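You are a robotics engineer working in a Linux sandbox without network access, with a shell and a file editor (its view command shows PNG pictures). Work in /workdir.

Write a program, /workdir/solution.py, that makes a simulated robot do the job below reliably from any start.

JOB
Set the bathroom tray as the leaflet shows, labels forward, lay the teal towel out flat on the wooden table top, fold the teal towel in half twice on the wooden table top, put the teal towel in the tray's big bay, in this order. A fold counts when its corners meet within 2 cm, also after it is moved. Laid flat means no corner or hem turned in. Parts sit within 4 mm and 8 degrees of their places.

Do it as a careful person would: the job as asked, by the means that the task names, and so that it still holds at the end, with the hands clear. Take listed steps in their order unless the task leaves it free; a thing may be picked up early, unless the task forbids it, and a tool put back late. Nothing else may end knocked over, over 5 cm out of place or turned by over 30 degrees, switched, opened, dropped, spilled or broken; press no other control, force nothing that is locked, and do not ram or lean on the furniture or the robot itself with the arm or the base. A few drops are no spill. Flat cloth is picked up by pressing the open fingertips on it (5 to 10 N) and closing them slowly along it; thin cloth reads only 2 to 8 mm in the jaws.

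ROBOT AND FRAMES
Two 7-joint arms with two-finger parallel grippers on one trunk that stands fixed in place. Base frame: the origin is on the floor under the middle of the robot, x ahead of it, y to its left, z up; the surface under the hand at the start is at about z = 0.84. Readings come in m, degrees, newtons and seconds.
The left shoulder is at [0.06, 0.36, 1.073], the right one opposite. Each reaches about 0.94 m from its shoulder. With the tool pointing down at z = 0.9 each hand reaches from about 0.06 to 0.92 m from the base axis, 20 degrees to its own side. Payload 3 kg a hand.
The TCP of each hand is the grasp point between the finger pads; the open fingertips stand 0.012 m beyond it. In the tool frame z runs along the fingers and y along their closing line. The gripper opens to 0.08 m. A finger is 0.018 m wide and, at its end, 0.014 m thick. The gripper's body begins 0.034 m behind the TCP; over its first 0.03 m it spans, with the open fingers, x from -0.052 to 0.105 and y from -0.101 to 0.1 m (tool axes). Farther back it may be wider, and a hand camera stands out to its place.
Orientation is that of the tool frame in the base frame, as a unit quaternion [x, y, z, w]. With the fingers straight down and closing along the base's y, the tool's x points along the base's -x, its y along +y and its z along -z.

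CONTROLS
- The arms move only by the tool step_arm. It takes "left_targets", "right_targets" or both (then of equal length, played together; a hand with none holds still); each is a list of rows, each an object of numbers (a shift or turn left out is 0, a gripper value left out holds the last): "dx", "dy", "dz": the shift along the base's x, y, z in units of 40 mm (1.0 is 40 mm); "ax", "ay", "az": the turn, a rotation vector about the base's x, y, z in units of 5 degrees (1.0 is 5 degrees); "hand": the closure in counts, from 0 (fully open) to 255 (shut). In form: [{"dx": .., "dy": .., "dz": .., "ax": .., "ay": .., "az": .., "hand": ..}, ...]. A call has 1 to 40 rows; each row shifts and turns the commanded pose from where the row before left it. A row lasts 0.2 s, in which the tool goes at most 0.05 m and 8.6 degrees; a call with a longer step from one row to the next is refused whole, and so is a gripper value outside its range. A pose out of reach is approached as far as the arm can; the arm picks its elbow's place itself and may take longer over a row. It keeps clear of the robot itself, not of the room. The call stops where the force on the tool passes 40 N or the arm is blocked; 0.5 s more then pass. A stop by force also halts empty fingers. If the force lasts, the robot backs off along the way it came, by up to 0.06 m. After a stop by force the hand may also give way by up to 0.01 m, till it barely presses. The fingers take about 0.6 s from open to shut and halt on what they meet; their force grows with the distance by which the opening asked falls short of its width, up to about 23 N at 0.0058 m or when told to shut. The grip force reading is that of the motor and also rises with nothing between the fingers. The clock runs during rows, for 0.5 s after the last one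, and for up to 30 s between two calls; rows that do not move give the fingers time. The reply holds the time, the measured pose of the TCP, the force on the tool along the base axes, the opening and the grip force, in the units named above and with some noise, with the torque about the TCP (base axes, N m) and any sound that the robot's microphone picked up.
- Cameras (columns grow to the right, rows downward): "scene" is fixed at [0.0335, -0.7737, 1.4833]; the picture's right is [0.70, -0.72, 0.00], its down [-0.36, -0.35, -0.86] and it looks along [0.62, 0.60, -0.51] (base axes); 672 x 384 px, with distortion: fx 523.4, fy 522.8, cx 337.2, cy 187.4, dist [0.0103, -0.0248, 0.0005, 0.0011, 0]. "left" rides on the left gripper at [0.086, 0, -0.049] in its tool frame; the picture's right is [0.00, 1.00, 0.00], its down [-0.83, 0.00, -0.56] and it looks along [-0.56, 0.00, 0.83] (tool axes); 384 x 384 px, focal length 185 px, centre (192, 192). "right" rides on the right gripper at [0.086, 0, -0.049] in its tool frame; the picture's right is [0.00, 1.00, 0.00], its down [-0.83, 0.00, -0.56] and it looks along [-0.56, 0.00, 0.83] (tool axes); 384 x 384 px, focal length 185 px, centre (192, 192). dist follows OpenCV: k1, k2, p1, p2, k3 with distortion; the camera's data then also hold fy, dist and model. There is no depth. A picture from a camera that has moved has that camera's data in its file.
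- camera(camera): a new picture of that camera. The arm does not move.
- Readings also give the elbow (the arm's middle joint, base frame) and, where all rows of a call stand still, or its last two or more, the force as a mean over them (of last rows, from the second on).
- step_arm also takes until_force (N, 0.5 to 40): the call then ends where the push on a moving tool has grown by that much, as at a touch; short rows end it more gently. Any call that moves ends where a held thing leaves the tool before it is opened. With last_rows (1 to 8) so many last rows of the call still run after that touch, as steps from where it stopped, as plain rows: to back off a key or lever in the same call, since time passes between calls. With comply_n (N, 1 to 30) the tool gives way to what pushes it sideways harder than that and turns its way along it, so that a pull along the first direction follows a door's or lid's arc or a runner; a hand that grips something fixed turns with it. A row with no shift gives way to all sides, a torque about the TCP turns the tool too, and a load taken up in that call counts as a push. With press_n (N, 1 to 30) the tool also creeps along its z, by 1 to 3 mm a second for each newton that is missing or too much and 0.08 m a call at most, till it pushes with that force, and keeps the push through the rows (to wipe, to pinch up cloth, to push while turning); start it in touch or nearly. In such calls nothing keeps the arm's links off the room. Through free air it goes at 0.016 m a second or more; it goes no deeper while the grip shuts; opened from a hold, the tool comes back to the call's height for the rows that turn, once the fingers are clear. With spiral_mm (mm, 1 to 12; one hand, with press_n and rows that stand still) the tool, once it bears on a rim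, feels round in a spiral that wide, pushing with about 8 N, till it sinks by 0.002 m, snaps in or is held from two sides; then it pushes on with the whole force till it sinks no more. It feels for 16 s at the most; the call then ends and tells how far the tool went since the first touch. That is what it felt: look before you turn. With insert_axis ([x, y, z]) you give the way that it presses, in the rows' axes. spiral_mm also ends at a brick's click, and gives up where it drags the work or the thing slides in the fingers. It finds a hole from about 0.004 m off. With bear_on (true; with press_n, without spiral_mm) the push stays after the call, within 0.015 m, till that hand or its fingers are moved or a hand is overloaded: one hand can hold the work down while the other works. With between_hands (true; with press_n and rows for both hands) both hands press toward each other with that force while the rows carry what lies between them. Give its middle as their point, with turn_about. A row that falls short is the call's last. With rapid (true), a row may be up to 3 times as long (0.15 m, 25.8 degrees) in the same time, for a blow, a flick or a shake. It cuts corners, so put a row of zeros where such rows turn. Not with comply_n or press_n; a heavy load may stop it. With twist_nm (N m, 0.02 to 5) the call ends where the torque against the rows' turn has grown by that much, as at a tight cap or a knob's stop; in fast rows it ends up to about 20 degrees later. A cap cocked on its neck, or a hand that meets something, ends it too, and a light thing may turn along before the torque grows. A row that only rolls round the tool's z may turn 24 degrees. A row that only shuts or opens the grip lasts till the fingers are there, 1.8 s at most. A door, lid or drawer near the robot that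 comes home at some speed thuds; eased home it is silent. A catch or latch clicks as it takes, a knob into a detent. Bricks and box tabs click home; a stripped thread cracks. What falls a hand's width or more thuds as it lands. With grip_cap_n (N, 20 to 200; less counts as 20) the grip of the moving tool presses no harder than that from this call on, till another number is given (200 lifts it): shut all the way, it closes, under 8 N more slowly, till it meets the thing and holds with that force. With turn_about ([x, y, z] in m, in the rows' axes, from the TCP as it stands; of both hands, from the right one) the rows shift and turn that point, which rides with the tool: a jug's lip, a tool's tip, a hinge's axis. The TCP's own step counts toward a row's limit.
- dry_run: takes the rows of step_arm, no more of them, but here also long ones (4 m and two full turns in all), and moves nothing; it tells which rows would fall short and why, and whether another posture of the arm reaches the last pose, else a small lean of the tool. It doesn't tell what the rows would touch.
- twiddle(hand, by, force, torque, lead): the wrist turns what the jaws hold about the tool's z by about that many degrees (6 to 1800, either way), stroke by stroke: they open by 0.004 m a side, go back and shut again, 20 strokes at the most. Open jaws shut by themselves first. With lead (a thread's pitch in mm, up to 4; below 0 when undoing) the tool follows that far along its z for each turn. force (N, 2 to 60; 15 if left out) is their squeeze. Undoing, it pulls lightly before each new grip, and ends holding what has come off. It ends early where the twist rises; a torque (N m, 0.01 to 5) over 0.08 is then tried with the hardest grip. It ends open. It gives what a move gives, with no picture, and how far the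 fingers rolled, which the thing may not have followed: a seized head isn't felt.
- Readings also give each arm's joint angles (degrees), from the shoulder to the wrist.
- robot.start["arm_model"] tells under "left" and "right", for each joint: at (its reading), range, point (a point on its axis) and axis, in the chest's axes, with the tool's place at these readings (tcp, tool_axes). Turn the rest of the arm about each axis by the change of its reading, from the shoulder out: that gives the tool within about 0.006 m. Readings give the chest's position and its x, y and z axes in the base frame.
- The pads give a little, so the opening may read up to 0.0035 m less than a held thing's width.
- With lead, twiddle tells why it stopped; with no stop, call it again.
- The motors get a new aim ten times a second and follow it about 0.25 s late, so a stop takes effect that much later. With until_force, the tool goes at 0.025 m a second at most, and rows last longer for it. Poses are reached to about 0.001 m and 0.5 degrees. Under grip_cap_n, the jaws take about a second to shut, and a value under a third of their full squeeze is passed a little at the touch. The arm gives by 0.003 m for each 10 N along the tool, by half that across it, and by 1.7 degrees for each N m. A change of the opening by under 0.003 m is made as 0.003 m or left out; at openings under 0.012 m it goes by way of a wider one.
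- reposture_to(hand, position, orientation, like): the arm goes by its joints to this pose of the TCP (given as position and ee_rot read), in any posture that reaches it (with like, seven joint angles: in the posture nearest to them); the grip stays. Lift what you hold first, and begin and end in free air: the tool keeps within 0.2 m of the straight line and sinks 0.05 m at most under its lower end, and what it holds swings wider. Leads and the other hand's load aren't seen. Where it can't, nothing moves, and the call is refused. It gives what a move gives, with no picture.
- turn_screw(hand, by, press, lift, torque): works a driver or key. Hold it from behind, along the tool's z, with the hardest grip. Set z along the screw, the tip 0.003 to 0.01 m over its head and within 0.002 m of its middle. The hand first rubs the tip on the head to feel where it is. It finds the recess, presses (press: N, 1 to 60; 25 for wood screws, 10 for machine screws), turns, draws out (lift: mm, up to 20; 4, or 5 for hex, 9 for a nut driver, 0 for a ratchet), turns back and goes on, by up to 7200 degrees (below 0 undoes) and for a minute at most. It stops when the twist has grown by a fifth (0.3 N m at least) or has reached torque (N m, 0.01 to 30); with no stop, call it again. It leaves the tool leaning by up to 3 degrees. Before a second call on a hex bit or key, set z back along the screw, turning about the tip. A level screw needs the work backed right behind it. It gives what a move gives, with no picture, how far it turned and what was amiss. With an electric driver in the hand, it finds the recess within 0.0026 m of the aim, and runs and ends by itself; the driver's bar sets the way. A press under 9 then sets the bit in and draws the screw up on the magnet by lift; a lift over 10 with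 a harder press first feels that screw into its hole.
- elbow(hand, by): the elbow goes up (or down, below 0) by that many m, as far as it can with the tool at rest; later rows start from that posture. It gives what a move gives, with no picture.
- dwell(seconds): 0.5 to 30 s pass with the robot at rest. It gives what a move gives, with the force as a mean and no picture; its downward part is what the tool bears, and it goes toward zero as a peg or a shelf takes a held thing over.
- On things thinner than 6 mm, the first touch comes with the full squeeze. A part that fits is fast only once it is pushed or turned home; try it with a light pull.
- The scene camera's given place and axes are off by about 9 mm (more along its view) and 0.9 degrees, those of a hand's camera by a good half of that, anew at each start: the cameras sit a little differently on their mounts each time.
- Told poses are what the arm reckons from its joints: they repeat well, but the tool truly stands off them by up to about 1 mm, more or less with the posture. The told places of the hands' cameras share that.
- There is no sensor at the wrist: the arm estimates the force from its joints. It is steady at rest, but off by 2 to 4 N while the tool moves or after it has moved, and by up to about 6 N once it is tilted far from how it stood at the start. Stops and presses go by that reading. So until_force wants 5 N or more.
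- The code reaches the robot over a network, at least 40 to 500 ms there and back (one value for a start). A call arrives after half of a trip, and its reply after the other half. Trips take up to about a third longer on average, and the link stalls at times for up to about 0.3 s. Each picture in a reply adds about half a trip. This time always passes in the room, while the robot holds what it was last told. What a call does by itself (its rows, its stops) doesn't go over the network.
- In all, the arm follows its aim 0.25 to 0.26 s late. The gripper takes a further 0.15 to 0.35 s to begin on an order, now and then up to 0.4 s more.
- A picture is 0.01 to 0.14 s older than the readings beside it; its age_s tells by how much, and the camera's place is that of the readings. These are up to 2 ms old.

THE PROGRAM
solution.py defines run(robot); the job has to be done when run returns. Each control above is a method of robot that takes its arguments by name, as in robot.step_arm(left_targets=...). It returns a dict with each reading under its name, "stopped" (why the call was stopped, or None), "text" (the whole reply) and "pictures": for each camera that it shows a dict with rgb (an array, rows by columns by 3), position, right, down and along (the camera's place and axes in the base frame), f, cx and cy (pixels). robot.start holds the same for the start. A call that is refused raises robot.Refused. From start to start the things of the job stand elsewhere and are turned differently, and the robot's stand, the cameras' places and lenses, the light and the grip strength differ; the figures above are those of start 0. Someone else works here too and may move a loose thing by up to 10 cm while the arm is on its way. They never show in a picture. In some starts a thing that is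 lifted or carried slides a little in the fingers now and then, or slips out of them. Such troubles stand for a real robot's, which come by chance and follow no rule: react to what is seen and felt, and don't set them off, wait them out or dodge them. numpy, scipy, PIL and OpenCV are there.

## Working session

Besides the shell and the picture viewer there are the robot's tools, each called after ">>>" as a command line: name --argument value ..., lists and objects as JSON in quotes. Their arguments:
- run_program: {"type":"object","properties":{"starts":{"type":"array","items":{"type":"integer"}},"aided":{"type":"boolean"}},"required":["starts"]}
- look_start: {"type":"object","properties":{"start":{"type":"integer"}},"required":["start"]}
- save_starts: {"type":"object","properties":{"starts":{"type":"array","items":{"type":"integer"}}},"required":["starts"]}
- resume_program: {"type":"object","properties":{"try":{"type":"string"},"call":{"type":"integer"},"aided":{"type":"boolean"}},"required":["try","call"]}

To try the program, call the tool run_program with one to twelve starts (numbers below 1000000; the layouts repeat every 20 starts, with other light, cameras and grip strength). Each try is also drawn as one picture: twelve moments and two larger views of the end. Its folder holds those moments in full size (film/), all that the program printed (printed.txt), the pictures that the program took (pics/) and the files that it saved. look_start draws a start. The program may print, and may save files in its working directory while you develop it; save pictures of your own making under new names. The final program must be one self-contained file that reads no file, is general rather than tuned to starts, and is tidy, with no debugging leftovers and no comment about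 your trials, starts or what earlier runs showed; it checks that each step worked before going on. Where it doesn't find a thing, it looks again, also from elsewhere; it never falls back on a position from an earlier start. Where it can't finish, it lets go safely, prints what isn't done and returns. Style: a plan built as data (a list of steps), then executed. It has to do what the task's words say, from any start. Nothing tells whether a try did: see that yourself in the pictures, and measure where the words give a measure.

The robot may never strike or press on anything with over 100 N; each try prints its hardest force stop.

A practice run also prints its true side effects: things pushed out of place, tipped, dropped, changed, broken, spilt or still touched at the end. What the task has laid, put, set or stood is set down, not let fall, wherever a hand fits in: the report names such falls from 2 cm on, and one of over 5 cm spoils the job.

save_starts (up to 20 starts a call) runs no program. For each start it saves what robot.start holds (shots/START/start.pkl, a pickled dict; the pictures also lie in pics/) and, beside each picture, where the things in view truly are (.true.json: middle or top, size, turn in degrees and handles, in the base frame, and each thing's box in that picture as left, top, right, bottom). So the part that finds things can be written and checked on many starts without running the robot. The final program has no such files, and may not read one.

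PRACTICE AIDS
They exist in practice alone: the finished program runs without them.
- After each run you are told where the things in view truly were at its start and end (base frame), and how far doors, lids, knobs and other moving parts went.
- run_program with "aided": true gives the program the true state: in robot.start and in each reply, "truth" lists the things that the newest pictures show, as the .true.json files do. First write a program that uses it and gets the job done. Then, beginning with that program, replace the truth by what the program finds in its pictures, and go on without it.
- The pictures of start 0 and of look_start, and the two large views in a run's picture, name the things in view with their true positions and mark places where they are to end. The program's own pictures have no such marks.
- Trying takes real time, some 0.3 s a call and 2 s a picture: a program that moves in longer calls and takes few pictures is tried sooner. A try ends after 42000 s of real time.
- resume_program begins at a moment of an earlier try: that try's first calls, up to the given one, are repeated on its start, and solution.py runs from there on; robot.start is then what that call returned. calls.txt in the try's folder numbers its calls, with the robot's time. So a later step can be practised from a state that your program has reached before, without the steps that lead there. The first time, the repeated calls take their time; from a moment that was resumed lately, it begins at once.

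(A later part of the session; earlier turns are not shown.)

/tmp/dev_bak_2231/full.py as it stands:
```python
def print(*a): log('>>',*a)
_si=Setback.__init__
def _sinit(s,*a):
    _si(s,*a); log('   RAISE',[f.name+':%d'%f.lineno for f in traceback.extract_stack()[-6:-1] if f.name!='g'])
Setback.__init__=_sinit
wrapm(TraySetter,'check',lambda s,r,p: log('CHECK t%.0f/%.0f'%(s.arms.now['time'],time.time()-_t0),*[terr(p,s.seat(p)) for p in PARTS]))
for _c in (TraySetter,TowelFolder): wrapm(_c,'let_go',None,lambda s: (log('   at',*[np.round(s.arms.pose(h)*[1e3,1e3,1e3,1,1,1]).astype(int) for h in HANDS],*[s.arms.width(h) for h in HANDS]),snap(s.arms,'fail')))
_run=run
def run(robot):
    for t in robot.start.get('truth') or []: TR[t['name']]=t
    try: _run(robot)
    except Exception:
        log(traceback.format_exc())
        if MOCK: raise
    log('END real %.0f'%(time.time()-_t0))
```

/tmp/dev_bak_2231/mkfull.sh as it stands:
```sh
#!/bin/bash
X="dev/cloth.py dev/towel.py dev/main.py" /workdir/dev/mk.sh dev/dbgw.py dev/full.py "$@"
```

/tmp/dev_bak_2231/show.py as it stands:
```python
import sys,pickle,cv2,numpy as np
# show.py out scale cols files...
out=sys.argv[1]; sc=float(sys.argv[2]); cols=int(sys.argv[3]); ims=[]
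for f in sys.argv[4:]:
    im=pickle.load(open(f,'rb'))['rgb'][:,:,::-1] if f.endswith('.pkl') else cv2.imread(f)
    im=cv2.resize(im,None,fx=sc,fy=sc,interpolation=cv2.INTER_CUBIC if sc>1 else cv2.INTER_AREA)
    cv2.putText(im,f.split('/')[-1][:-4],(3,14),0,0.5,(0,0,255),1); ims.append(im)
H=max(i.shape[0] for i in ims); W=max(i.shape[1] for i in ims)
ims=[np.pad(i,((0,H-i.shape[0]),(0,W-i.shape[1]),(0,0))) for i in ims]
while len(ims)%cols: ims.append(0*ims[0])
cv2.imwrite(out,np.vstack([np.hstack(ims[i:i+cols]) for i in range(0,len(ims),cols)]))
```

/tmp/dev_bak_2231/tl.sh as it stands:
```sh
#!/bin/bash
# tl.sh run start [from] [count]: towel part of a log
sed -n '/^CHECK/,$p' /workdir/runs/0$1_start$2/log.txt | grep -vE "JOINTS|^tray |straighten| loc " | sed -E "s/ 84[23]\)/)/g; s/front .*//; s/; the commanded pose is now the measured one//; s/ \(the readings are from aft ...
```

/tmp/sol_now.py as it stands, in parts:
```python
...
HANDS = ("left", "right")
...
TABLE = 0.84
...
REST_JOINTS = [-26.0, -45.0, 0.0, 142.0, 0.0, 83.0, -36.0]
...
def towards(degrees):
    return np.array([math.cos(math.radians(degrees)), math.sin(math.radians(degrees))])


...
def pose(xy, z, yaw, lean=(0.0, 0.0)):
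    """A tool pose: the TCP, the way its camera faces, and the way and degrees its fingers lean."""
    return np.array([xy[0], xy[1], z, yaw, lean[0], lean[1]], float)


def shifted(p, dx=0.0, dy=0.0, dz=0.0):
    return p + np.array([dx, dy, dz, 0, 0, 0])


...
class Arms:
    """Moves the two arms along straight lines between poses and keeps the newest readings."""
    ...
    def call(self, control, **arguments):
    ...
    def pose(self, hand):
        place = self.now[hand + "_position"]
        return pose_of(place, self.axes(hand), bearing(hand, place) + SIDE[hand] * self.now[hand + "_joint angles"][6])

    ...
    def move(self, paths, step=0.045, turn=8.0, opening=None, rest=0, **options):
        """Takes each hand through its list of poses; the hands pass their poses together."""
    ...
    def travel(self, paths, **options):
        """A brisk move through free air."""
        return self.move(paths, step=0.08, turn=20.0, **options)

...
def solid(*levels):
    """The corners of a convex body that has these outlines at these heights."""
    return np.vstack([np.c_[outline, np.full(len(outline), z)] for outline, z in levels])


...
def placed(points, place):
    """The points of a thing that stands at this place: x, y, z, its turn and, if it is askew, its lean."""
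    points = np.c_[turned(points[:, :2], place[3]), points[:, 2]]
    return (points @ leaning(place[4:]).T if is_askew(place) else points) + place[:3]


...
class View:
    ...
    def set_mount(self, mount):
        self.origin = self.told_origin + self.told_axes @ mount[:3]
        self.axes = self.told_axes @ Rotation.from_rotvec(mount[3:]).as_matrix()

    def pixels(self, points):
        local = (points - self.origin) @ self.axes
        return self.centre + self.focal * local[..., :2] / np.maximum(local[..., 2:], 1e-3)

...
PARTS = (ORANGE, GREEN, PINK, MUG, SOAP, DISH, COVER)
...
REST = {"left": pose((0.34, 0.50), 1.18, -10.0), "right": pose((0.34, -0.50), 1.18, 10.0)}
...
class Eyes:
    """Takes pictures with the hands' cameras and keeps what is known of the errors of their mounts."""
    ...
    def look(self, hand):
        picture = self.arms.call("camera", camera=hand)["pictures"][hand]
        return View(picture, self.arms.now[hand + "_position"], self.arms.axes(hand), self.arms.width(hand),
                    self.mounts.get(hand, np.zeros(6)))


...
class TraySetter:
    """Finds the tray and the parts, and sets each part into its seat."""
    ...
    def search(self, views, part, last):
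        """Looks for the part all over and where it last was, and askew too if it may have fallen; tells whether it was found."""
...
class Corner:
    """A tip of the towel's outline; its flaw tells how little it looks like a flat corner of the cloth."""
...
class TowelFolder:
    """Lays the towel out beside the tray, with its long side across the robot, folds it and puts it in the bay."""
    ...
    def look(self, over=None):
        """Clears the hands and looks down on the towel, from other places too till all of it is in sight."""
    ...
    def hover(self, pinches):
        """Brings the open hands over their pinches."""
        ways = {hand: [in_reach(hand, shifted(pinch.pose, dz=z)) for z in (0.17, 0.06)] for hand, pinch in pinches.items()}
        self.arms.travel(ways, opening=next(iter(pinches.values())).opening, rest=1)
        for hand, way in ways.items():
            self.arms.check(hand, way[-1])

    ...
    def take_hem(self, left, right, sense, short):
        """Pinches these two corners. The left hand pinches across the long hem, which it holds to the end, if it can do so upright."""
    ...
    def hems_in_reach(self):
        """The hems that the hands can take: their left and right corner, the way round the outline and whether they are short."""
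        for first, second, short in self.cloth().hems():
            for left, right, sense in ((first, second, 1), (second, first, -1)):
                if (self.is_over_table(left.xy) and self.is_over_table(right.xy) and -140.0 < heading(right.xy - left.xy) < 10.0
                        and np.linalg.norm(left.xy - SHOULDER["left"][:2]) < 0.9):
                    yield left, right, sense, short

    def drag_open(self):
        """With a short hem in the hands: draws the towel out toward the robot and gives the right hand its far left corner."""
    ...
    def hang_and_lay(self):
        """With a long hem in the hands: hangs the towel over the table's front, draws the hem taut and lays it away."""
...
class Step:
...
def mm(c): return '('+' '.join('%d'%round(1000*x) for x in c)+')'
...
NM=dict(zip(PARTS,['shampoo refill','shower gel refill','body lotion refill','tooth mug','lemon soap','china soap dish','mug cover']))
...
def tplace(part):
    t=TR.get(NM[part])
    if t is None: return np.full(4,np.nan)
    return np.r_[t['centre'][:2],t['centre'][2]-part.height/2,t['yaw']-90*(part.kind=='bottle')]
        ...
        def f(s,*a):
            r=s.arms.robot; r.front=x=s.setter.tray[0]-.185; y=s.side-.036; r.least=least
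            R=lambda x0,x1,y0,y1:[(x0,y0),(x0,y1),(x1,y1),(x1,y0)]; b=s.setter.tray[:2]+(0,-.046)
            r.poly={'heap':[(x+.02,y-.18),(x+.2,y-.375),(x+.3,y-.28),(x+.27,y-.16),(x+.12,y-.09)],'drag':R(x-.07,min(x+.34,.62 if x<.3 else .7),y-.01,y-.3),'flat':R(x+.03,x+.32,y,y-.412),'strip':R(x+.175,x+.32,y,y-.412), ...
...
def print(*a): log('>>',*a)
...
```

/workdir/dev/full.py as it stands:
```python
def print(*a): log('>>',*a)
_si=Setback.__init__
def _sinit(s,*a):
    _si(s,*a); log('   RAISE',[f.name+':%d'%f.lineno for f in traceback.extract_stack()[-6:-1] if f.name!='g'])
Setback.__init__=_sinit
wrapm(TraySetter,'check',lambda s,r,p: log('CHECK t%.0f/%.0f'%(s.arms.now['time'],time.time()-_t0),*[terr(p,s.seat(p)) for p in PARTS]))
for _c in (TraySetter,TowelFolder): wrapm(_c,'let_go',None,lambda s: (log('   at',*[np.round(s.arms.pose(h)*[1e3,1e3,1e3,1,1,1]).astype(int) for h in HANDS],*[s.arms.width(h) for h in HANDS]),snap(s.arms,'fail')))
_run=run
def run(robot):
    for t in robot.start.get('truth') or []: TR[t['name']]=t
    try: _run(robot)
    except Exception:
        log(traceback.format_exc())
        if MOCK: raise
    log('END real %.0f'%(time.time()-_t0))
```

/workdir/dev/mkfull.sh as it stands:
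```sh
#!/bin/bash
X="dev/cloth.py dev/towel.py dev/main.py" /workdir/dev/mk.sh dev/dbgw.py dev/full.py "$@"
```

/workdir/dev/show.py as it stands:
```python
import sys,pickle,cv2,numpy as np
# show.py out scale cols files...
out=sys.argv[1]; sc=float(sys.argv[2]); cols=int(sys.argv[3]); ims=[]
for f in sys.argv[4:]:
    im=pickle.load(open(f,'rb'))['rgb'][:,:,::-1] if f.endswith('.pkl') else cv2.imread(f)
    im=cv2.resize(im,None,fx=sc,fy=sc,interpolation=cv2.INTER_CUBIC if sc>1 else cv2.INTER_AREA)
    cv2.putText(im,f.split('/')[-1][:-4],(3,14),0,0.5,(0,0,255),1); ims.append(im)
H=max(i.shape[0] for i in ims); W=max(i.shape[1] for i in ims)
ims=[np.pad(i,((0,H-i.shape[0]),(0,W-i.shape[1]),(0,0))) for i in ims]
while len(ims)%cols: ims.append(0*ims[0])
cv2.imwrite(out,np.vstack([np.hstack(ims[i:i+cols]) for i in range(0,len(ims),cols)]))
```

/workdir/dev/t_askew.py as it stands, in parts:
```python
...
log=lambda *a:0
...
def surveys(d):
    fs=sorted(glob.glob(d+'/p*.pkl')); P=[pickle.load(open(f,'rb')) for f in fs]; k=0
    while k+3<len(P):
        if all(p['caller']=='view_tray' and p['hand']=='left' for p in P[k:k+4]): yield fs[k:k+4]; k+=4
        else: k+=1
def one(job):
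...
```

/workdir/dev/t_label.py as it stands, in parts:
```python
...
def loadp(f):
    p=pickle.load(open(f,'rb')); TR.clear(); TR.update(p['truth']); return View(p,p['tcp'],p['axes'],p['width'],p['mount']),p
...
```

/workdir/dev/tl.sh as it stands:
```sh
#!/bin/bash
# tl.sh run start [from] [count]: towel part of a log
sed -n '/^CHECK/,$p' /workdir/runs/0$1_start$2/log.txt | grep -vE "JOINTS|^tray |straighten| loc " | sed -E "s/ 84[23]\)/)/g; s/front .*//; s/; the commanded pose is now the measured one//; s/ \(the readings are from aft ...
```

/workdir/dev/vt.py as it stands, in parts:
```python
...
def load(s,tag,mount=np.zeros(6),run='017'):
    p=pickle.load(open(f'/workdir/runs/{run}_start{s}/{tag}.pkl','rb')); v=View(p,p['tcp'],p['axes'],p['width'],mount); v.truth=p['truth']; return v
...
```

```bash
cd /workdir; B=/tmp/dev_bak_2231; cat $B/{core,see,find,room,tray}.py $B/dbg.py $B/dbgt.py > solution.py; python3 dev/t_plan.py 0 3 7 16; dev/mkfull.sh; grep -h TRANSFER runs/035_start608/log.txt runs/035_start603/log.txt | cut -c1-120
```

```text
0 |lore 45>15/0 c1.0 h44|lgre* -80>-45/0 c0.5 h39|rore 15>15/50 c7.9 h40|lgre 45>45/0 c1.1 h44|rgre 15>15/25 c2.7 h40|lpie 5>-15/0 c0.7 h44|lmug* -60>-60/0 c0.2 h23|rsoh -10>90/0 c2.6 h44|rsop 78>90/0 c1.4 h60|rmug 45>45/0 c0.4 h44|rmur~ 90>90/0 c0.6 h18|rmur 45>45/0 c0.5 h105 15.0s
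3 |rore 137>45/0 c2.0 h53|rgre* 216>45/0 c2.0 h39|rpie* 65>45/0 c0.3 h37|rore 105>105/50 c5.3 h40|lgre -15>-15/0 c0.6 h79|lgre 15>15/25 c1.9 h40|lpie -15>-15/0 c0.6 h44|lmug* -75>-75/0 c0.2 h23|rsoh -10>90/0 c2.5 h44|rsop 78>90/0 c1.4 h60|rmug 45>45/0 c0.3 h44|rmur~ 75>75/0 c1.0 h18|rmur 30>30/0 c0.6 h105 19.7s
7 |lore 15>-15/0 c0.8 h44|lgre* 51>-105/0 c1.6 h23|rore 105>105/50 c5.3 h40|lgre -15>-15/0 c0.6 h79|lgre 15>15/25 c1.9 h40|lpie -34>30/0 c0.9 h53|lmug* -75>-75/0 c0.2 h23|rsoh -10>90/0 c2.5 h44|rsop 78>90/0 c1.3 h60|rmug 45>45/0 c0.3 h44|rmur~ 60>60/0 c0.6 h18|rmur 45>45/0 c0.5 h105 14.1s
16 |lore 45>15/0 c1.2 h44|lpie* -25>-45/0 c0.4 h37|lmug* -45>-45/0 c0.4 h37|rore 90>90/50 c5.2 h40|lgre -152>30/0 c1.6 h44|lgre 15>15/25 c1.9 h40|lpie -15>-15/0 c0.6 h44|rsoh -10>90/0 c2.5 h44|rsop 78>90/0 c1.4 h60|rmug 45>45/0 c0.3 h53|rmur~ 90>90/0 c0.7 h18|rmur 45>45/0 c0.6 h105 16.2s
2091 solution.py
t34 TRANSFER left orange bottle cost 0.9 yaw 47->15 lean 0 to (26 98 6)
t58 TRANSFER left green bottle cost 1.0 yaw 52->-60 lean 0 to (90 -100 6)
t84 TRANSFER left green bottle cost 1.1 yaw 53->-60 lean 0 to (90 -100 6)
t106 TRANSFER left pink bottle cost 0.4 yaw -54->-75 lean 0 to (90 -190 0)
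t133 TRANSFER left pink bottle cost 0.5 yaw -75->-90 lean 0 to (60 -190 0)
t161 TRANSFER right orange bottle cost 4.9 yaw 107->105 lean 50 to (110 98 6)
t185 TRANSFER left green bottle cost 0.6 yaw 39->45 lean 0 to (26 98 6)
t206 TRANSFER left green bottle cost 2.1 yaw 21->15 lean 25 to (68 98 6)
t227 TRANSFER left pink bottle cost 0.6 yaw -16->-15 lean 0 to (26 98 6)
t252 TRANSFER left mug cost 0.0 yaw -75->-75 lean 0 to (90 10 6)
t273 TRANSFER right soap dish cost 2.4 yaw -10->90 lean 0 to (-104 98 22)
t291 TRANSFER right soap cost 1.2 yaw 78->90 lean 0 to (-104 98 33)
t306 TRANSFER right mug cost 0.3 yaw 90->135 lean 0 to (-28 98 6)
t325 TRANSFER right mug cover cost 0.6 yaw 90->90 lean 0 to (-79 -88 6)
t336 TRANSFER right mug cover cost 0.6 yaw 135->135 lean 0 to (-28 98 76)
t17 TRANSFER left orange bottle cost 1.5 yaw -223->45 lean 0 to (26 98 6)
t47 TRANSFER left green bottle cost 1.6 yaw -142->45 lean 0 to (90 -100 6)
t70 TRANSFER left pink bottle cost 0.4 yaw -39->-60 lean 0 to (90 -190 0)
t116 TRANSFER right orange bottle cost 5.4 yaw 111->105 lean 50 to (110 98 6)
```

```bash
cd /workdir; grep -H "TRANSFER.*orange.*lean [1-9]" runs/0[23]*/log.txt | sed -E 's/runs\///; s/\/log.txt:t[0-9]+ TRANSFER//; s/orange bottle//' | cut -c1-90 | tail -32; python3 dev/t_askew.py '35_616' 3
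```

```text
021_start300 left  cost 5.0 yaw 16->15 lean 45 to (110 98 6)
021_start303 left  cost 4.0 yaw 24->15 lean 50 to (110 98 6)
021_start303 left  cost 3.6 yaw 28->30 lean 50 to (110 98 6)
021_start307 left  cost 5.3 yaw 12->15 lean 45 to (110 98 6)
021_start313 left  cost 5.6 yaw 0->0 lean 45 to (110 99 6)
023_start300 right  cost 6.5 yaw 16->15 lean 45 to (110 98 6)
023_start313 right  cost 8.3 yaw 6->-0 lean 45 to (110 98 6)
023_start401 right  cost 9.2 yaw 14->0 lean 45 to (110 98 6)
023_start406 right  cost 3.3 yaw 97->90 lean 45 to (110 98 6)
023_start408 right  cost 8.0 yaw 17->15 lean 45 to (110 98 6)
023_start414 right  cost 7.1 yaw 105->105 lean 45 to (110 98 6)
023_start416 right  cost 4.9 yaw 86->90 lean 45 to (110 98 6)
023_start418 right  cost 5.2 yaw 20->15 lean 50 to (110 98 6)
024_start8 right  cost 8.6 yaw 18->0 lean 45 to (110 99 6)
030_start507 right  cost 6.8 yaw 115->105 lean 50 to (110 99 6)
030_start510 right  cost 9.0 yaw 0->0 lean 50 to (110 98 6)
030_start514 right  cost 8.1 yaw 103->105 lean 45 to (110 98 6)
030_start516 right  cost 4.0 yaw 88->90 lean 50 to (110 99 6)
035_start603 right  cost 5.4 yaw 111->105 lean 50 to (110 98 6)
035_start607 right  cost 3.9 yaw 104->90 lean 50 to (110 98 6)
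035_start608 right  cost 4.9 yaw 107->105 lean 50 to (110 98 6)
035_start616 right  cost 3.6 yaw 88->90 lean 50 to (110 98 6)
```

```bash
cd /workdir; cat dev/t_askew.py; ls runs/035_start616 | tr '\n' ' '; cat runs/035_start616/log.txt | grep -vE "JOINTS|^tray |straighten|took|landed" | tail -32 | cut -c1-150
```

```text
exec(open('/workdir/dev/t_label.py').read().split("if __name__")[0])
log=lambda *a:0
import builtins; print=builtins.print
def surveys(d):
    fs=sorted(glob.glob(d+'/p*.pkl')); P=[pickle.load(open(f,'rb')) for f in fs]; k=0
    while k+3<len(P):
        if all(p['caller']=='view_tray' and p['hand']=='left' for p in P[k:k+4]): yield fs[k:k+4]; k+=4
        else: k+=1
def one(job):
    d,fs=job; out=[]
    m=[l for l in open(d+'/log.txt') if l.startswith('tray left')][0]; mount=np.array(eval(re.findall(r'\[[^\]]*\]',m)[1]))
    TR.clear(); views=[loadp(f)[0] for f in fs]
    for v in views: v.set_mount(mount)
    T=TraySetter(None,None); T.tray=T.first_tray=np.array(eval(re.findall(r'\[[^\]]*\]',m)[0]))
    T.places={q:tplace(q) for q in PARTS if np.isfinite(tplace(q)[0]) and TR[NM[q]].get('tilt',0)<15}
    chart=Chart(T.tray[:2] + (-0.19, -0.42), T.tray[:2] + (0.26, 0.15), 0.002)
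    for q in PARTS:
        t=TR.get(NM[q])
        if t is None or (q in T.places and T.is_on_strip(T.places[q]) and not ALL): continue
        t0=time.time(); hid=T.hidden(views,q); C=[]; U=[(0,0,0)]
        for pl in spot_askew(views,q,chart,hid):
            pl,sh=fit_askew(views,q,pl,hid); lk=likeness(views,q,pl,hid); C.append((lk+sh,lk,tuple(pl)))
        for pl in spot_part(views, q, chart, TABLE + 0.003, hid):
            pl = np.r_[pl[:2], T.floor_under(q, pl), pl[3]]; h=T.hidden(views,q,pl); pl,sh=fit_part(views,q,pl,h); lk=likeness(views,q,pl,hid); U.append((lk+sh,lk,tuple(pl)))
        if not C: continue
        c,lk,pl=max(C); pl=np.array(pl); mid=placed(np.array([[0,0,q.height/2]]),pl)[0]
        out.append((q.name,d[-3:]+fs[0][-8:-4],np.linalg.norm(pl[4:]),t.get('tilt',0),1e3*(mid-t['centre']),c-max(U)[0],time.time()-t0,heading(-pl[4:]),t['yaw'],c,lk,*max(U)[:2]))
    return out
ALL=len(sys.argv)>3
import multiprocessing as mp
jobs=[(d,fs) for d in sorted(glob.glob('/workdir/runs/0%s'%sys.argv[1])) for fs in list(surveys(d))[:int(sys.argv[2])]]
R=sum(mp.Pool(2).map(one,jobs),[])
for q in PARTS:
    r=[x for x in R if x[0]==q.name and x[3]<10]
    if r: print(q.name,len(r),'tilt',np.round(np.percentile([x[2] for x in r],[50,90,100])),'xy',np.round(np.percentile([np.linalg.norm(x[4][:2]) for x in r],[50,100])),'z',np.round(np.percentile([x[4][2] for x in r],[0,50,100])),'gain',np.round(np.percentile([x[5] for x in r],[0,50,100]),2),'t %.1f'%np.mean([x[6] for x in r]))
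for x in R:
    if x[3]>=10 or x[2]>12 and x[5]>-.05: print(x[0],x[1],'tilt %.0f true %.0f'%x[2:4],np.round(x[4]),'gain %.2f'%x[5],'head %.0f yaw %.0f askew %.2f/%.2f up %.2f/%.2f'%x[7:])
calls.txt film film.png log.txt p001.pkl p002.pkl p003.pkl p004.pkl p005.pkl p006.pkl p007.pkl p008.pkl p009.pkl p010.pkl p011.pkl p012.pkl p013.pkl p014.pkl p016.pkl p017.pkl p018.pkl p019.pkl p021.pkl p022.pkl p023.pkl p024.pkl p025.pkl p026.pkl p027.pkl p028.pkl p029.pkl p030.pkl p032.pkl p033.pkl p034.pkl p035.pkl p036.pkl p037.pkl p038.pkl p039.pkl p040.pkl p041.pkl p042.pkl p043.pkl p044.pkl p045.pkl p046.pkl p047.pkl p048.pkl p049.pkl p050.pkl p051.pkl p052.pkl p053.pkl p054.pkl p055.pkl p056.pkl p057.pkl p059.pkl p060.pkl p061.pkl p062.pkl p063.pkl p064.pkl p065.pkl p066.pkl p067.pkl p069.pkl p070.pkl p071.pkl p072.pkl p074.pkl p075.pkl p076.pkl p077.pkl p079.pkl p080.pkl p081.pkl p082.pkl p084.pkl p085.pkl p086.pkl p087.pkl pics printed.txt s15_fail.png s20_fail.png s31_fail.png s58_fail.png s68_fail.png s73_fail.png s78_fail.png s83_fail.png solution.py  p72 loc green bottle (1 0 0) 3
 p72 loc pink bottle (0 1 0) 1
 p72 loc mug NOT FOUND
 p72 loc mug NOT FOUND
   RAISE ['run:1928', 'run:1814', 'execute:1793', 'recover:1217', 'survey:990']
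>> setback: set the soap: the mug was not found
   at [484, -99, 1100, -185, 0, 0] [339, -500, 1180, 10, 0, 0] 0.0796 0.0796
 p77 loc orange bottle (0 1 0) 2
 p77 loc green bottle (1 0 0) 4
 p77 loc pink bottle (0 1 0) 1
 p77 loc mug NOT FOUND
 p77 loc mug NOT FOUND
   RAISE ['run:1928', 'run:1814', 'execute:1793', 'recover:1217', 'survey:990']
>> setback: set the soap: the mug was not found
   at [483, -99, 1100, -185, 0, 0] [339, -500, 1180, 10, 0, 0] 0.0796 0.0796
 p82 loc orange bottle (0 1 0) 1
 p82 loc green bottle (1 0 0) 3
 p82 loc pink bottle (0 1 0) 2
 p82 loc mug NOT FOUND
 p82 loc mug NOT FOUND
   RAISE ['run:1928', 'run:1814', 'execute:1793', 'recover:1217', 'survey:990']
>> setback: set the soap: the mug was not found
   at [484, -98, 1101, -185, 0, 0] [339, -500, 1180, 10, 0, 0] 0.0796 0.0796
 p87 loc orange bottle (0 1 0) 2
 p87 loc green bottle (1 0 0) 3
 p87 loc pink bottle (0 1 0) 1
 p87 loc mug NOT FOUND
 p87 loc mug NOT FOUND
   RAISE ['<module>:74', 'run:1928', 'run:1817', 'recover:1217', 'survey:990']
>> setback while clearing the hands: the mug was not found
>> not done: set the soap, set the mug, set the mug cover, check the tray, lay the towel flat, fold the towel once, fold the towel again, put the towe
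END real 2125
```

```bash
cd /workdir; time python3 dev/t_askew.py '35_start616' 6; grep -nE "TRANSFER|setback" runs/035_start616/log.txt | head -20 | cut -c1-140; grep -c . runs/035_start616/calls.txt; sed -n 55,100p runs/035_start616/calls.txt | cut -c1-90
```

```text
orange bottle 1 tilt [8. 8. 8.] xy [3. 3.] z [23. 23. 23.] gain [-0.46 -0.46 -0.46] t 7.0
green bottle 4 tilt [ 4. 12. 16.] xy [3. 4.] z [ 0.  1. 18.] gain [-0.23 -0.09 -0.06] t 3.5
pink bottle 4 tilt [ 5. 60. 83.] xy [ 2. 39.] z [-19.   1.   2.] gain [-1.21 -0.09 -0.05] t 7.3
mug 1 tilt [0. 0. 0.] xy [2. 2.] z [0. 0. 0.] gain [-0. -0. -0.] t 2.8
soap 6 tilt [ 3. 56. 58.] xy [1. 2.] z [-2. -1. 10.] gain [-0.61  0.05  0.08] t 2.8
soap dish 4 tilt [5. 6. 6.] xy [2. 3.] z [-1. -0.  1.] gain [-0.1  -0.03  0.02] t 5.6
mug cover 6 tilt [2. 3. 3.] xy [1. 2.] z [-1. -0.  1.] gain [0.   0.03 0.05] t 3.9
mug 616p016 tilt 69 true 68 [-1.  2.  1.] gain 0.97 head -32 yaw -70 askew 2.33/0.95 up 1.36/0.58
mug 616p021 tilt 69 true 68 [-0.  2.  1.] gain 0.94 head -33 yaw -70 askew 2.31/0.95 up 1.37/0.59
mug 616p032 tilt 63 true 64 [-0.  0. -1.] gain 0.88 head -75 yaw -51 askew 2.32/0.92 up 1.45/0.61
mug 616p049 tilt 74 true 73 [-0.  0.  1.] gain 0.96 head -44 yaw -79 askew 2.29/0.94 up 1.34/0.53
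mug 616p054 tilt 73 true 73 [0. 0. 1.] gain 0.94 head -43 yaw -79 askew 2.29/0.93 up 1.35/0.53
13:t32 TRANSFER left orange bottle cost 1.1 yaw 32->0 lean 0 to (26 98 6)
18:t57 TRANSFER left pink bottle cost 0.4 yaw -23->-45 lean 0 to (90 -190 0)
23:t77 TRANSFER left mug cost 0.3 yaw -45->-45 lean 0 to (-90 -190 0)
27:>> setback: set the orange bottle: stopped in row 10 (left hand): the held thing left the tool; the commanded pose is now the measured on
36:>> setback: set the orange bottle: the mug was not found
49:t115 TRANSFER left green bottle cost 1.5 yaw -174->30 lean 0 to (-90 -190 0)
55:t145 TRANSFER right orange bottle cost 3.6 yaw 88->90 lean 50 to (110 98 6)
61:t169 TRANSFER left green bottle cost 0.8 yaw 7->-15 lean 0 to (26 98 6)
65:>> setback: set the green bottle: stopped in row 4 (left hand): the held thing left the tool; the commanded pose is now the measured one
79:t201 TRANSFER left green bottle cost 0.8 yaw 8->-15 lean 0 to (26 98 6)
84:t225 TRANSFER left green bottle cost 2.0 yaw 18->15 lean 25 to (68 98 6)
90:t246 TRANSFER left pink bottle cost 0.6 yaw -18->-15 lean 0 to (26 98 6)
96:t273 TRANSFER right soap dish cost 1.7 yaw 170->90 lean 0 to (-104 98 22)
121:t317 TRANSFER left mug cost 0.3 yaw -105->-105 lean 0 to (-30 -100 6)
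123:>> setback: set the soap: the mug is not in the fingers
142:t352 TRANSFER left mug cost 0.3 yaw -105->-105 lean 0 to (-30 -100 6)
144:>> setback: set the soap: the mug is not in the fingers
153:>> setback: set the soap: the mug was not found
162:>> setback: set the soap: the mug was not found
171:>> setback: set the soap: the mug was not found
266
55 91.6 s camera
56 93.4 s step_arm
57 93.5 s camera
58 95.6 s step_arm
59 95.7 s camera
60 97.7 s step_arm
61 97.8 s camera
62 99.5 s camera
63 100.3 s step_arm
64 103.2 s step_arm
65 103.2 s camera
66 104.9 s step_arm
67 105.0 s camera
68 106.9 s step_arm
69 107.0 s camera
70 108.9 s step_arm
71 109.0 s camera
72 114.8 s step_arm
73 114.9 s camera
74 118.9 s step_arm
75 120.9 s step_arm
76 122.5 s step_arm
77 129.9 s step_arm
78 130.9 s step_arm
79 132.3 s step_arm
80 134.5 s step_arm
81 135.9 s step_arm
82 136.0 s camera
83 140.2 s step_arm
84 142.6 s reposture_to
85 145.0 s step_arm
86 145.1 s camera
87 147.3 s step_arm
88 149.5 s step_arm
89 150.7 s step_arm
90 152.5 s step_arm
91 153.5 s step_arm
92 156.1 s step_arm
93 157.5 s step_arm
94 158.7 s step_arm
95 161.3 s step_arm
96 163.5 s step_arm
97 163.6 s camera
98 166.5 s step_arm
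99 166.6 s camera
100 169.4 s step_arm
real	1m15.079s
user	2m21.291s
sys	0m0.906s
```

```bash
cd /workdir; cat > dev/t_ov.py <<'E'
exec(open('/workdir/dev/t_askew.py').read().split("def one(job)")[0])
d='/workdir/runs/0'+sys.argv[1]; fs=list(surveys(d))[int(sys.argv[2])]; q=PARTS[int(sys.argv[3])]
m=[l for l in open(d+'/log.txt') if l.startswith('tray left')][0]; mount=np.array(eval(re.findall(r'\[[^\]]*\]',m)[1]))
views=[loadp(f)[0] for f in fs]
for v in views: v.set_mount(mount)
T=TraySetter(None,None); T.tray=T.first_tray=np.array(eval(re.findall(r'\[[^\]]*\]',m)[0]))
T.places={p:tplace(p) for p in PARTS if np.isfinite(tplace(p)[0]) and TR[NM[p]].get('tilt',0)<15 and p is not q}
print(T.search(views,q,tplace(q))); pl=T.places[q]; print(np.round(pl,3)); ims=[]
for v in views:
    im=np.uint8(v.rgb[:,:,::-1]).copy(); c=v.pixels(pl[None,:3])[0]; S=4
    im=cv2.resize(cv2.getRectSubPix(im,(110,110),tuple(map(float,c))),None,fx=S,fy=S,interpolation=cv2.INTER_CUBIC)
    for z,col in ((0,(0,255,0)),(q.height,(0,0,255))):
        cv2.polylines(im,[np.int32((v.pixels(placed(solid((q.outline,z)),pl))-c+55)*S)],True,col,1)
    ims.append(im)
cv2.imwrite('/workdir/v/a.png',np.hstack(ims))
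E
python3 dev/t_ov.py 35_start616 1 3
```

```text
True
[ 3.67000e-01 -1.36000e-01  8.69000e-01  1.48173e+02 -5.80000e+01
  3.60000e+01]
```

View /workdir/v/a.png

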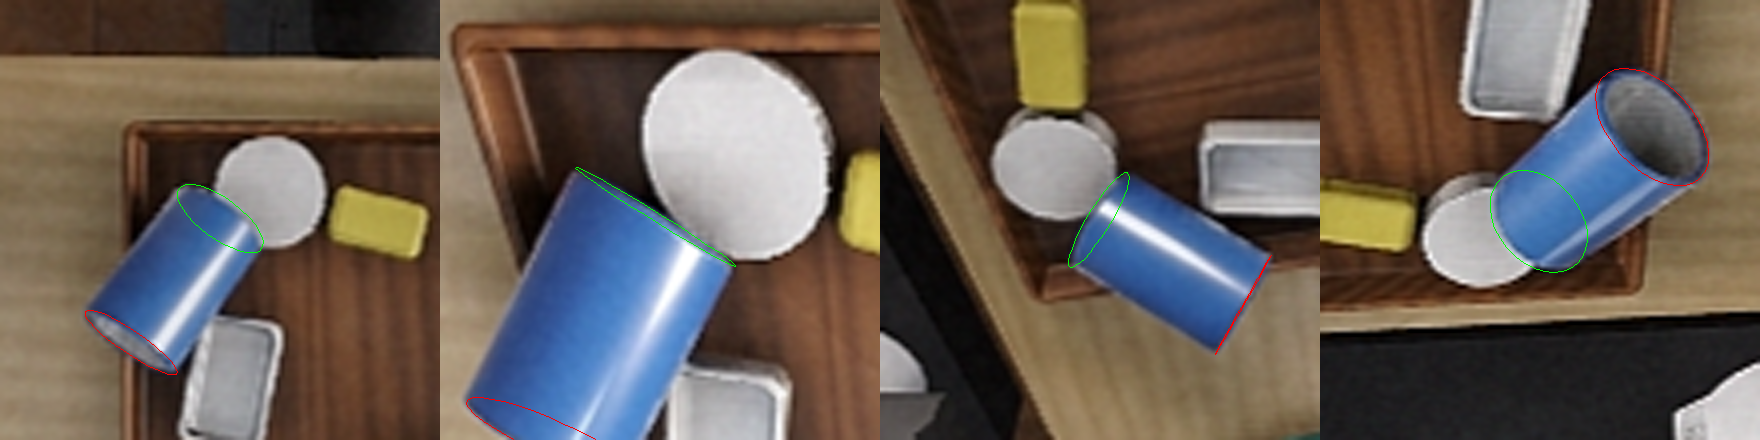

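```bash
cd /workdir; ls runs/013*/; head -c 2500 runs/013*/log.txt; echo; dev/tl.sh 35 608 1 60; ls runs/035_start608/*.png
```

```text
calls.txt
film
film.png
log.txt
pics
printed.txt
solution.py
0.38 -0.04 v0: every row is in reach
0.38 -0.04 v1: every row is in reach
0.28 -0.19 v0: every row is in reach
0.28 -0.19 v1: every row is in reach
0.38 -0.19 v0: every row is in reach
0.38 -0.19 v1: every row is in reach
0.28 -0.04 v0: left hand would fall short: row 9, 10, 11 (row 9: the arm would meet the other arm; short by 0.235 m and 54.0 degrees; another posture of the arm reaches the last pose)
0.28 -0.04 v1: left hand would fall short: row 9 (row 9: the arm would meet the other arm; short by 0.205 m and 47.0 degrees; another posture of the arm reaches the last pose)
0.33 0.01 v0: right hand would fall short: row 3, 6 (row 3: joint 4 at its end (1 is at the shoulder); short by 0.02 m and 0.0 degrees; another posture of the arm reaches the last pose)
0.33 0.01 v1: right hand would fall short: row 3 (row 3: joint 4 at its end (1 is at the shoulder); short by 0.02 m and 0.0 degrees; another posture of the arm reaches the last pose)

CHECK t374/1999 (-1 1 0) 1 (-1 1 0) 0 (-1 0 0) 0 (-3 0 0) (-1 1 0) 0 (0 0 0) 0 (-2 1 1)
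>> done: check the tray
 p56 look t375 (541 -248) (467 -322) (289 -302) (469 -499) 0.35
    quad (294 -299) (408 -465) (567 -346) (552 -230) sides (201 199 118 267) bow 56 area 391 True 
  p57 tip (0 0) true(-1 4)
  p58 tip (2 -1) true(0 0)
  pinch [320, -315, 856, -7, -5, 1] [458, -475, 857, 147, -15, 10]
  held 0.0047 0.004 pinch t387
DRAG_OPEN
  held 0.0043 0.004 carry t391
  held 0.0043 0.004 carry t392
  held 0.0043 0.004 carry t397
  p59 corner right (-32 16) flaw 1.1 true(4 31)
  p60 tip (9 -6) true(12 25)
  pinch [497, -140, 855, 17, 0, 0]
  held 0.0047 pinch t408
HANG_AND_LAY
   NOTE ['left hand : row 14 (row 14: the arm would meet the other arm; short by 0.004 m and 1.0 degrees)'] w 0.0047 0.0043
  held 0.0047 0.0043 carry t411
   RAISE ['lay_flat:1690', 'hang_and_lay:1653', 'carry_hem:1584', 'carry:1575']
>> setback: lay the towel flat: the hands fell short with the towel
   at [319, -154, 1029, -33, 0, -8] [468, -388, 1113, -57, 0, 0] 0.0047 0.0043
LET_GO
   NOTE ['left hand : row 1 (row 1: the arm would meet the other arm; short by 0.04 m and 0.0 degrees)'] w 0.0502 0.0043
TRAIL
 p62 look t427 (462 -407) (409 -601 861) (485 -216 844) (370 -213) 0.49
    quad (300 -154) (399 -598) (399 -597) (484 -217) sides (454 1 389 194) bow 55 area 581 True 
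   NOTE ['left hand : row 9 (row 9: the arm would meet the other arm; short by 0.005 m and 1.0 degrees)'] w 0.0471 0.0468
   RAISE ['lay_flat:1687', 'take_hem:1601', 'aim:1545', 'hover:1541', 'check:210']
>> setback: lay the towel flat: the left hand fell short of its goal
   at [308, -174, 1027, 84, 0, 0] [458, -220, 1027, 165, -17, 5] 0.0471 0.0468
LET_GO
 p64 look t436 (462 -407) (409 -601 861) (485 -216 844) (370 -213) 0.49
    quad (299 -155) (399 -599) (398 -597) (482 -217) sides (455 2 389 194) bow 55 area 582 True 
TOW
  pinch [406, -568, 855, 57, 0, 0]
  held 0.0065 pinch t449
TRAIL
 p65 look t464 (571 -414 844) (398 -592 864) (514 -224 844) (370 -190) 0.53
    quad (321 -137) (388 -594) (568 -411) (418 -174) sides (462 256 280 104) bow 50 area 625 True 
  p66 tip (0 0) true(-53 59)
  p67 tip (1 0) true(-1 2)
  pinch [333, -162, 855, 96, 0, 0] [487, -225, 857, 156, -16, 7]
   NOTE ['stopped in row 4 (left hand): the held thing left the tool'] w 0.0109 0.0105
   RAISE ['lay_flat:1687', 'take_hem:1602', 'pinch:1562', 'play:184']
>> setback: lay the towel flat: stopped in row 4 (left hand): the held thing left the tool
   at [335, -163, 862, 97, 1, 0] [487, -225, 858, 156, -16, 7] 0.0109 0.0105
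LET_GO
 p69 look t477 (573 -414 844) (385 -588 864) (516 -221) (384 -186) 0.54
    quad (343 -133) (378 -585) (569 -411) (515 -223) sides (453 258 196 194) bow 72 area 624 True 
  p70 tip (4 -1) true(4 -1)
  p71 tip (2 -1) true(-1 0)
  pinch [491, -222, 855, -26, 0, 0] [548, -404, 857, 127, -11, 14]
  held 0.0043 0.004 pinch t487
DRAG_OPEN
  held 0.004 0.0037 carry t492
  held 0.004 0.0037 carry t493
  held 0.004 0.0037 carry t499
   RAISE ['drag_open:1635', 'corner_near:1502', 'close_look:1498', '__init__:1281']
>> setback: lay the towel flat: the towel was not found
runs/035_start608/film.png
runs/035_start608/s13_fail.png
runs/035_start608/s21_fail.png
runs/035_start608/s61_fail.png
runs/035_start608/s63_fail.png
runs/035_start608/s68_fail.png
runs/035_start608/s73_fail.png
runs/035_start608/s78_fail.png
runs/035_start608/s82_fail.png
runs/035_start608/s90_fail.png
runs/035_start608/s93_fail.png
```

```bash
cd /workdir; python3 dev/show.py v/a.png 1.4 2 runs/035_start608/s61_fail.png runs/035_start608/s63_fail.png; python3 - <<'E'
import pickle,numpy as np
s=pickle.load(open('/workdir/shots/8/start.pkl','rb'))
print(s.keys()); import json; print(json.dumps(s['arm_model'],default=lambda a:np.round(a,4).tolist())[:2600])
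E
```

```text
dict_keys(['stopped', 'text', 'time', 'left_position', 'left_ee_rot', 'left_ft_force', 'left_moment', 'left_width', 'left_gripper_force', 'left_joint angles', 'left_elbow', 'right_position', 'right_ee_rot', 'right_ft_force', 'right_moment', 'right_width', 'right_gripper_force', 'right_joint angles', 'right_elbow', 'chest position', 'chest axes', 'pictures', 'arm_model'])
{"left": {"at": [38.69, -26.11, 8.7, 129.74, 3.93, 76.19, 45.6], "range": [[-164.0, 164.0], [-99.0, 99.0], [-164.0, 164.0], [6.0, 174.0], [-164.0, 164.0], [-33.0, 179.0], [-209.0, 119.0]], "point": [[0.06, 0.36, 0.0], [0.06, 0.36, 0.0], [-0.0486, 0.447, 0.2837], [0.0008, 0.3914, 0.3196], [0.2715, 0.1071, 0.3076], [0.2715, 0.1071, 0.3076], [0.3331, 0.0443, 0.2005]], "axis": [[0.0, 0.0, -1.0], [0.6252, 0.7805, 0.0], [0.3436, -0.2752, -0.8979], [0.724, 0.6866, 0.0666], [-0.6796, 0.6934, 0.2395], [0.7142, 0.7, 0.0], [0.0005, -0.0005, 1.0]], "slides": [false, false, false, false, false, false, false], "tcp": [0.333, 0.0444, 0.1005], "tool_axes": [[-1.0, -0.0005, 0.0005], [-0.0005, 1.0, 0.0005], [-0.0005, 0.0005, -1.0]]}, "right": {"at": [4.25, -39.56, -3.26, 142.8, -2.07, 76.6, 2.09], "range": [[-164.0, 164.0], [-99.0, 99.0], [-164.0, 164.0], [6.0, 174.0], [-164.0, 164.0], [-33.0, 179.0], [-209.0, 119.0]], "point": [[0.06, -0.36, 0.0], [0.06, -0.36, 0.0], [-0.1407, -0.3749, 0.2436], [-0.077, -0.3749, 0.2961], [0.3155, -0.3627, 0.2881], [0.3155, -0.3627, 0.2881], [0.4036, -0.3592, 0.1813]], "axis": [[0.0, 0.0, 1.0], [-0.0741, 0.9973, 0.0], [-0.6351, -0.0472, 0.771], [-0.0302, 0.9989, 0.0362], [0.9725, 0.0377, -0.2297], [-0.0385, 0.9993, 0.0011], [0.0021, 0.0012, -1.0]], "slides": [false, false, false, false, false, false, false], "tcp": [0.4038, -0.3591, 0.0813], "tool_axes": [[-1.0, -0.0021, -0.0021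], [-0.0021, 1.0, 0.0012], [0.0021, 0.0012, -1.0]]}}
```

View /workdir/v/a.png

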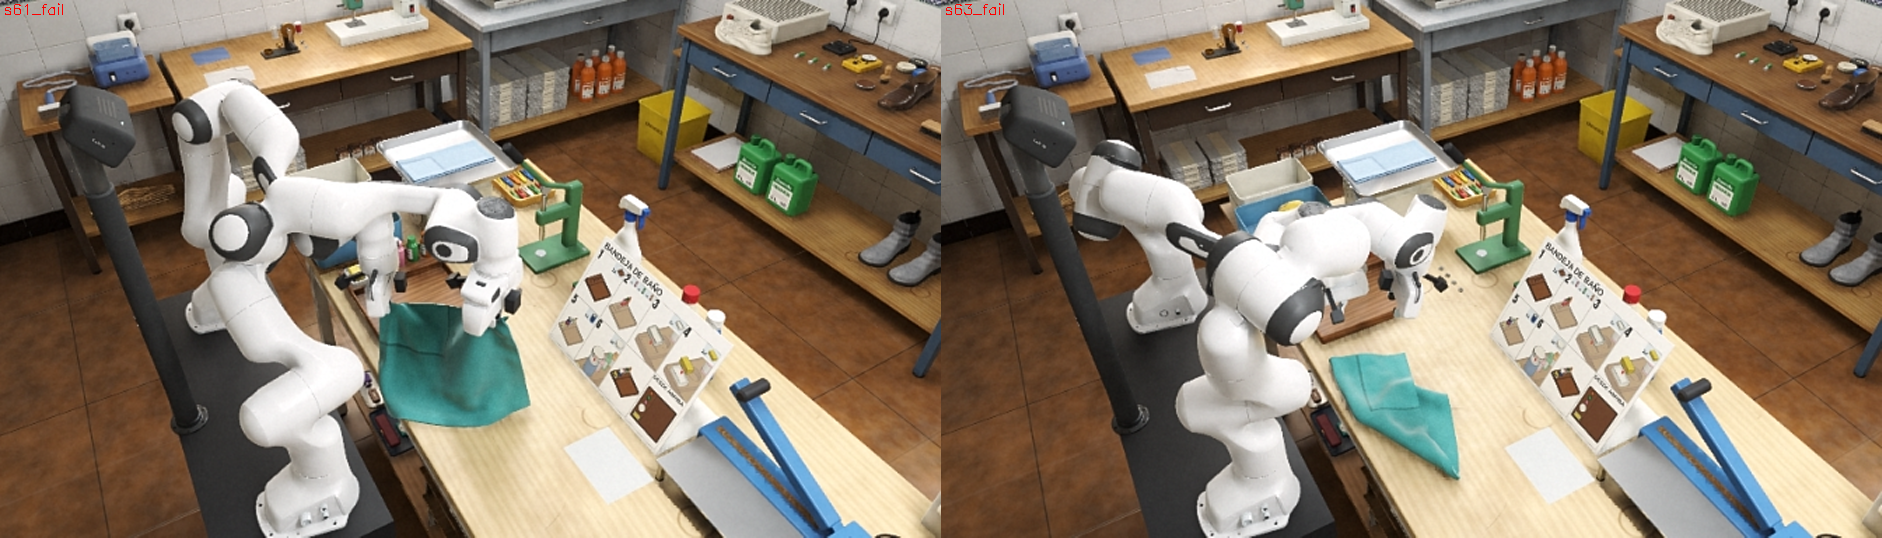

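```bash
cd /workdir; cat > dev/e23.py <<'E'
import re
_mv=Arms.move
def _move(s,paths,**k):
    paths={h:[shifted(p,dz=max(0.985-p[2],0)) for p in np.atleast_2d(w)] for h,w in paths.items()}
    k.pop('until_force',0)
    r=_mv(s,paths,**k); f=[f.name for f in traceback.extract_stack() if f.name in ('look','hover','drag_open','hang_and_lay')]
    log(f[-1:] ,*[x for h in HANDS for x in (mm(s.pose(h)[:3]),'el',mm(s.now[h+'_elbow']),np.round(s.now[h+'_joint angles']).astype(int))])
    return r
Arms.move=_move
Arms.check=lambda *a:0
TowelFolder.check_held=lambda *a:0
TowelFolder.pinch=lambda s,P: s.arms.move({h:p.pose for h,p in P.items()})
TowelFolder.aim=lambda s,P,t: s.hover(P)
TowelFolder.corner_near=lambda s,h,xy,r: Corner(xy+(-.03,.016),towards(180),towards(-90),0,0)
def _carry(s,ways,bite=None,step=.03): s.arms.move(ways,step=step)
TowelFolder.carry=_carry
@guarded
def run(a):
    E=Eyes(a); T=TraySetter(a,E); W=TowelFolder(a,E,T)
    T.tray=T.first_tray=np.r_[np.array(TR['teal towel']['centre'][:2])+[-.006,.397],TABLE,0]
    a.travel(REST); v=(START//20)%4; k=(0,1,-1,1.7)[v]
    for h in HANDS:
        like=np.array(REST_JOINTS)+(h=='right')*k*np.array([30,0,-21,0,-15,0,10])
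        a.call("reposture_to", hand=h, position=list(a.now[h + "_position"]),orientation=list(a.now[h + "_ee_rot"]), like=list(like))
    W.look(); W.take_hem(*next(W.hems_in_reach())); W.drag_open(); W.hang_and_lay()
    a.move({'left':[pose((.38,-.12),1.03,-33,(0,-8))],'right':[pose((.468,-.388),1.113,-57)]})
    for d in ((-1,0,0),(0,-1,0),(-.7,-.7,0)):
        r=a.robot.dry_run(left_targets=[dict(zip(('dx','dy','dz'),np.array(d)*.25))]*30); log(d,r['text'][:60]+r['text'][r['text'].find('(row'):][:90])
    for by in (.1,-.05):
        a.call('elbow',hand='right',by=by); log('elbow',by,a.now['right_elbow'],a.now['right_joint angles'],a.now['time'])
E
dev/mkfull.sh dev/e23.py
```

```text
2121 solution.py
```

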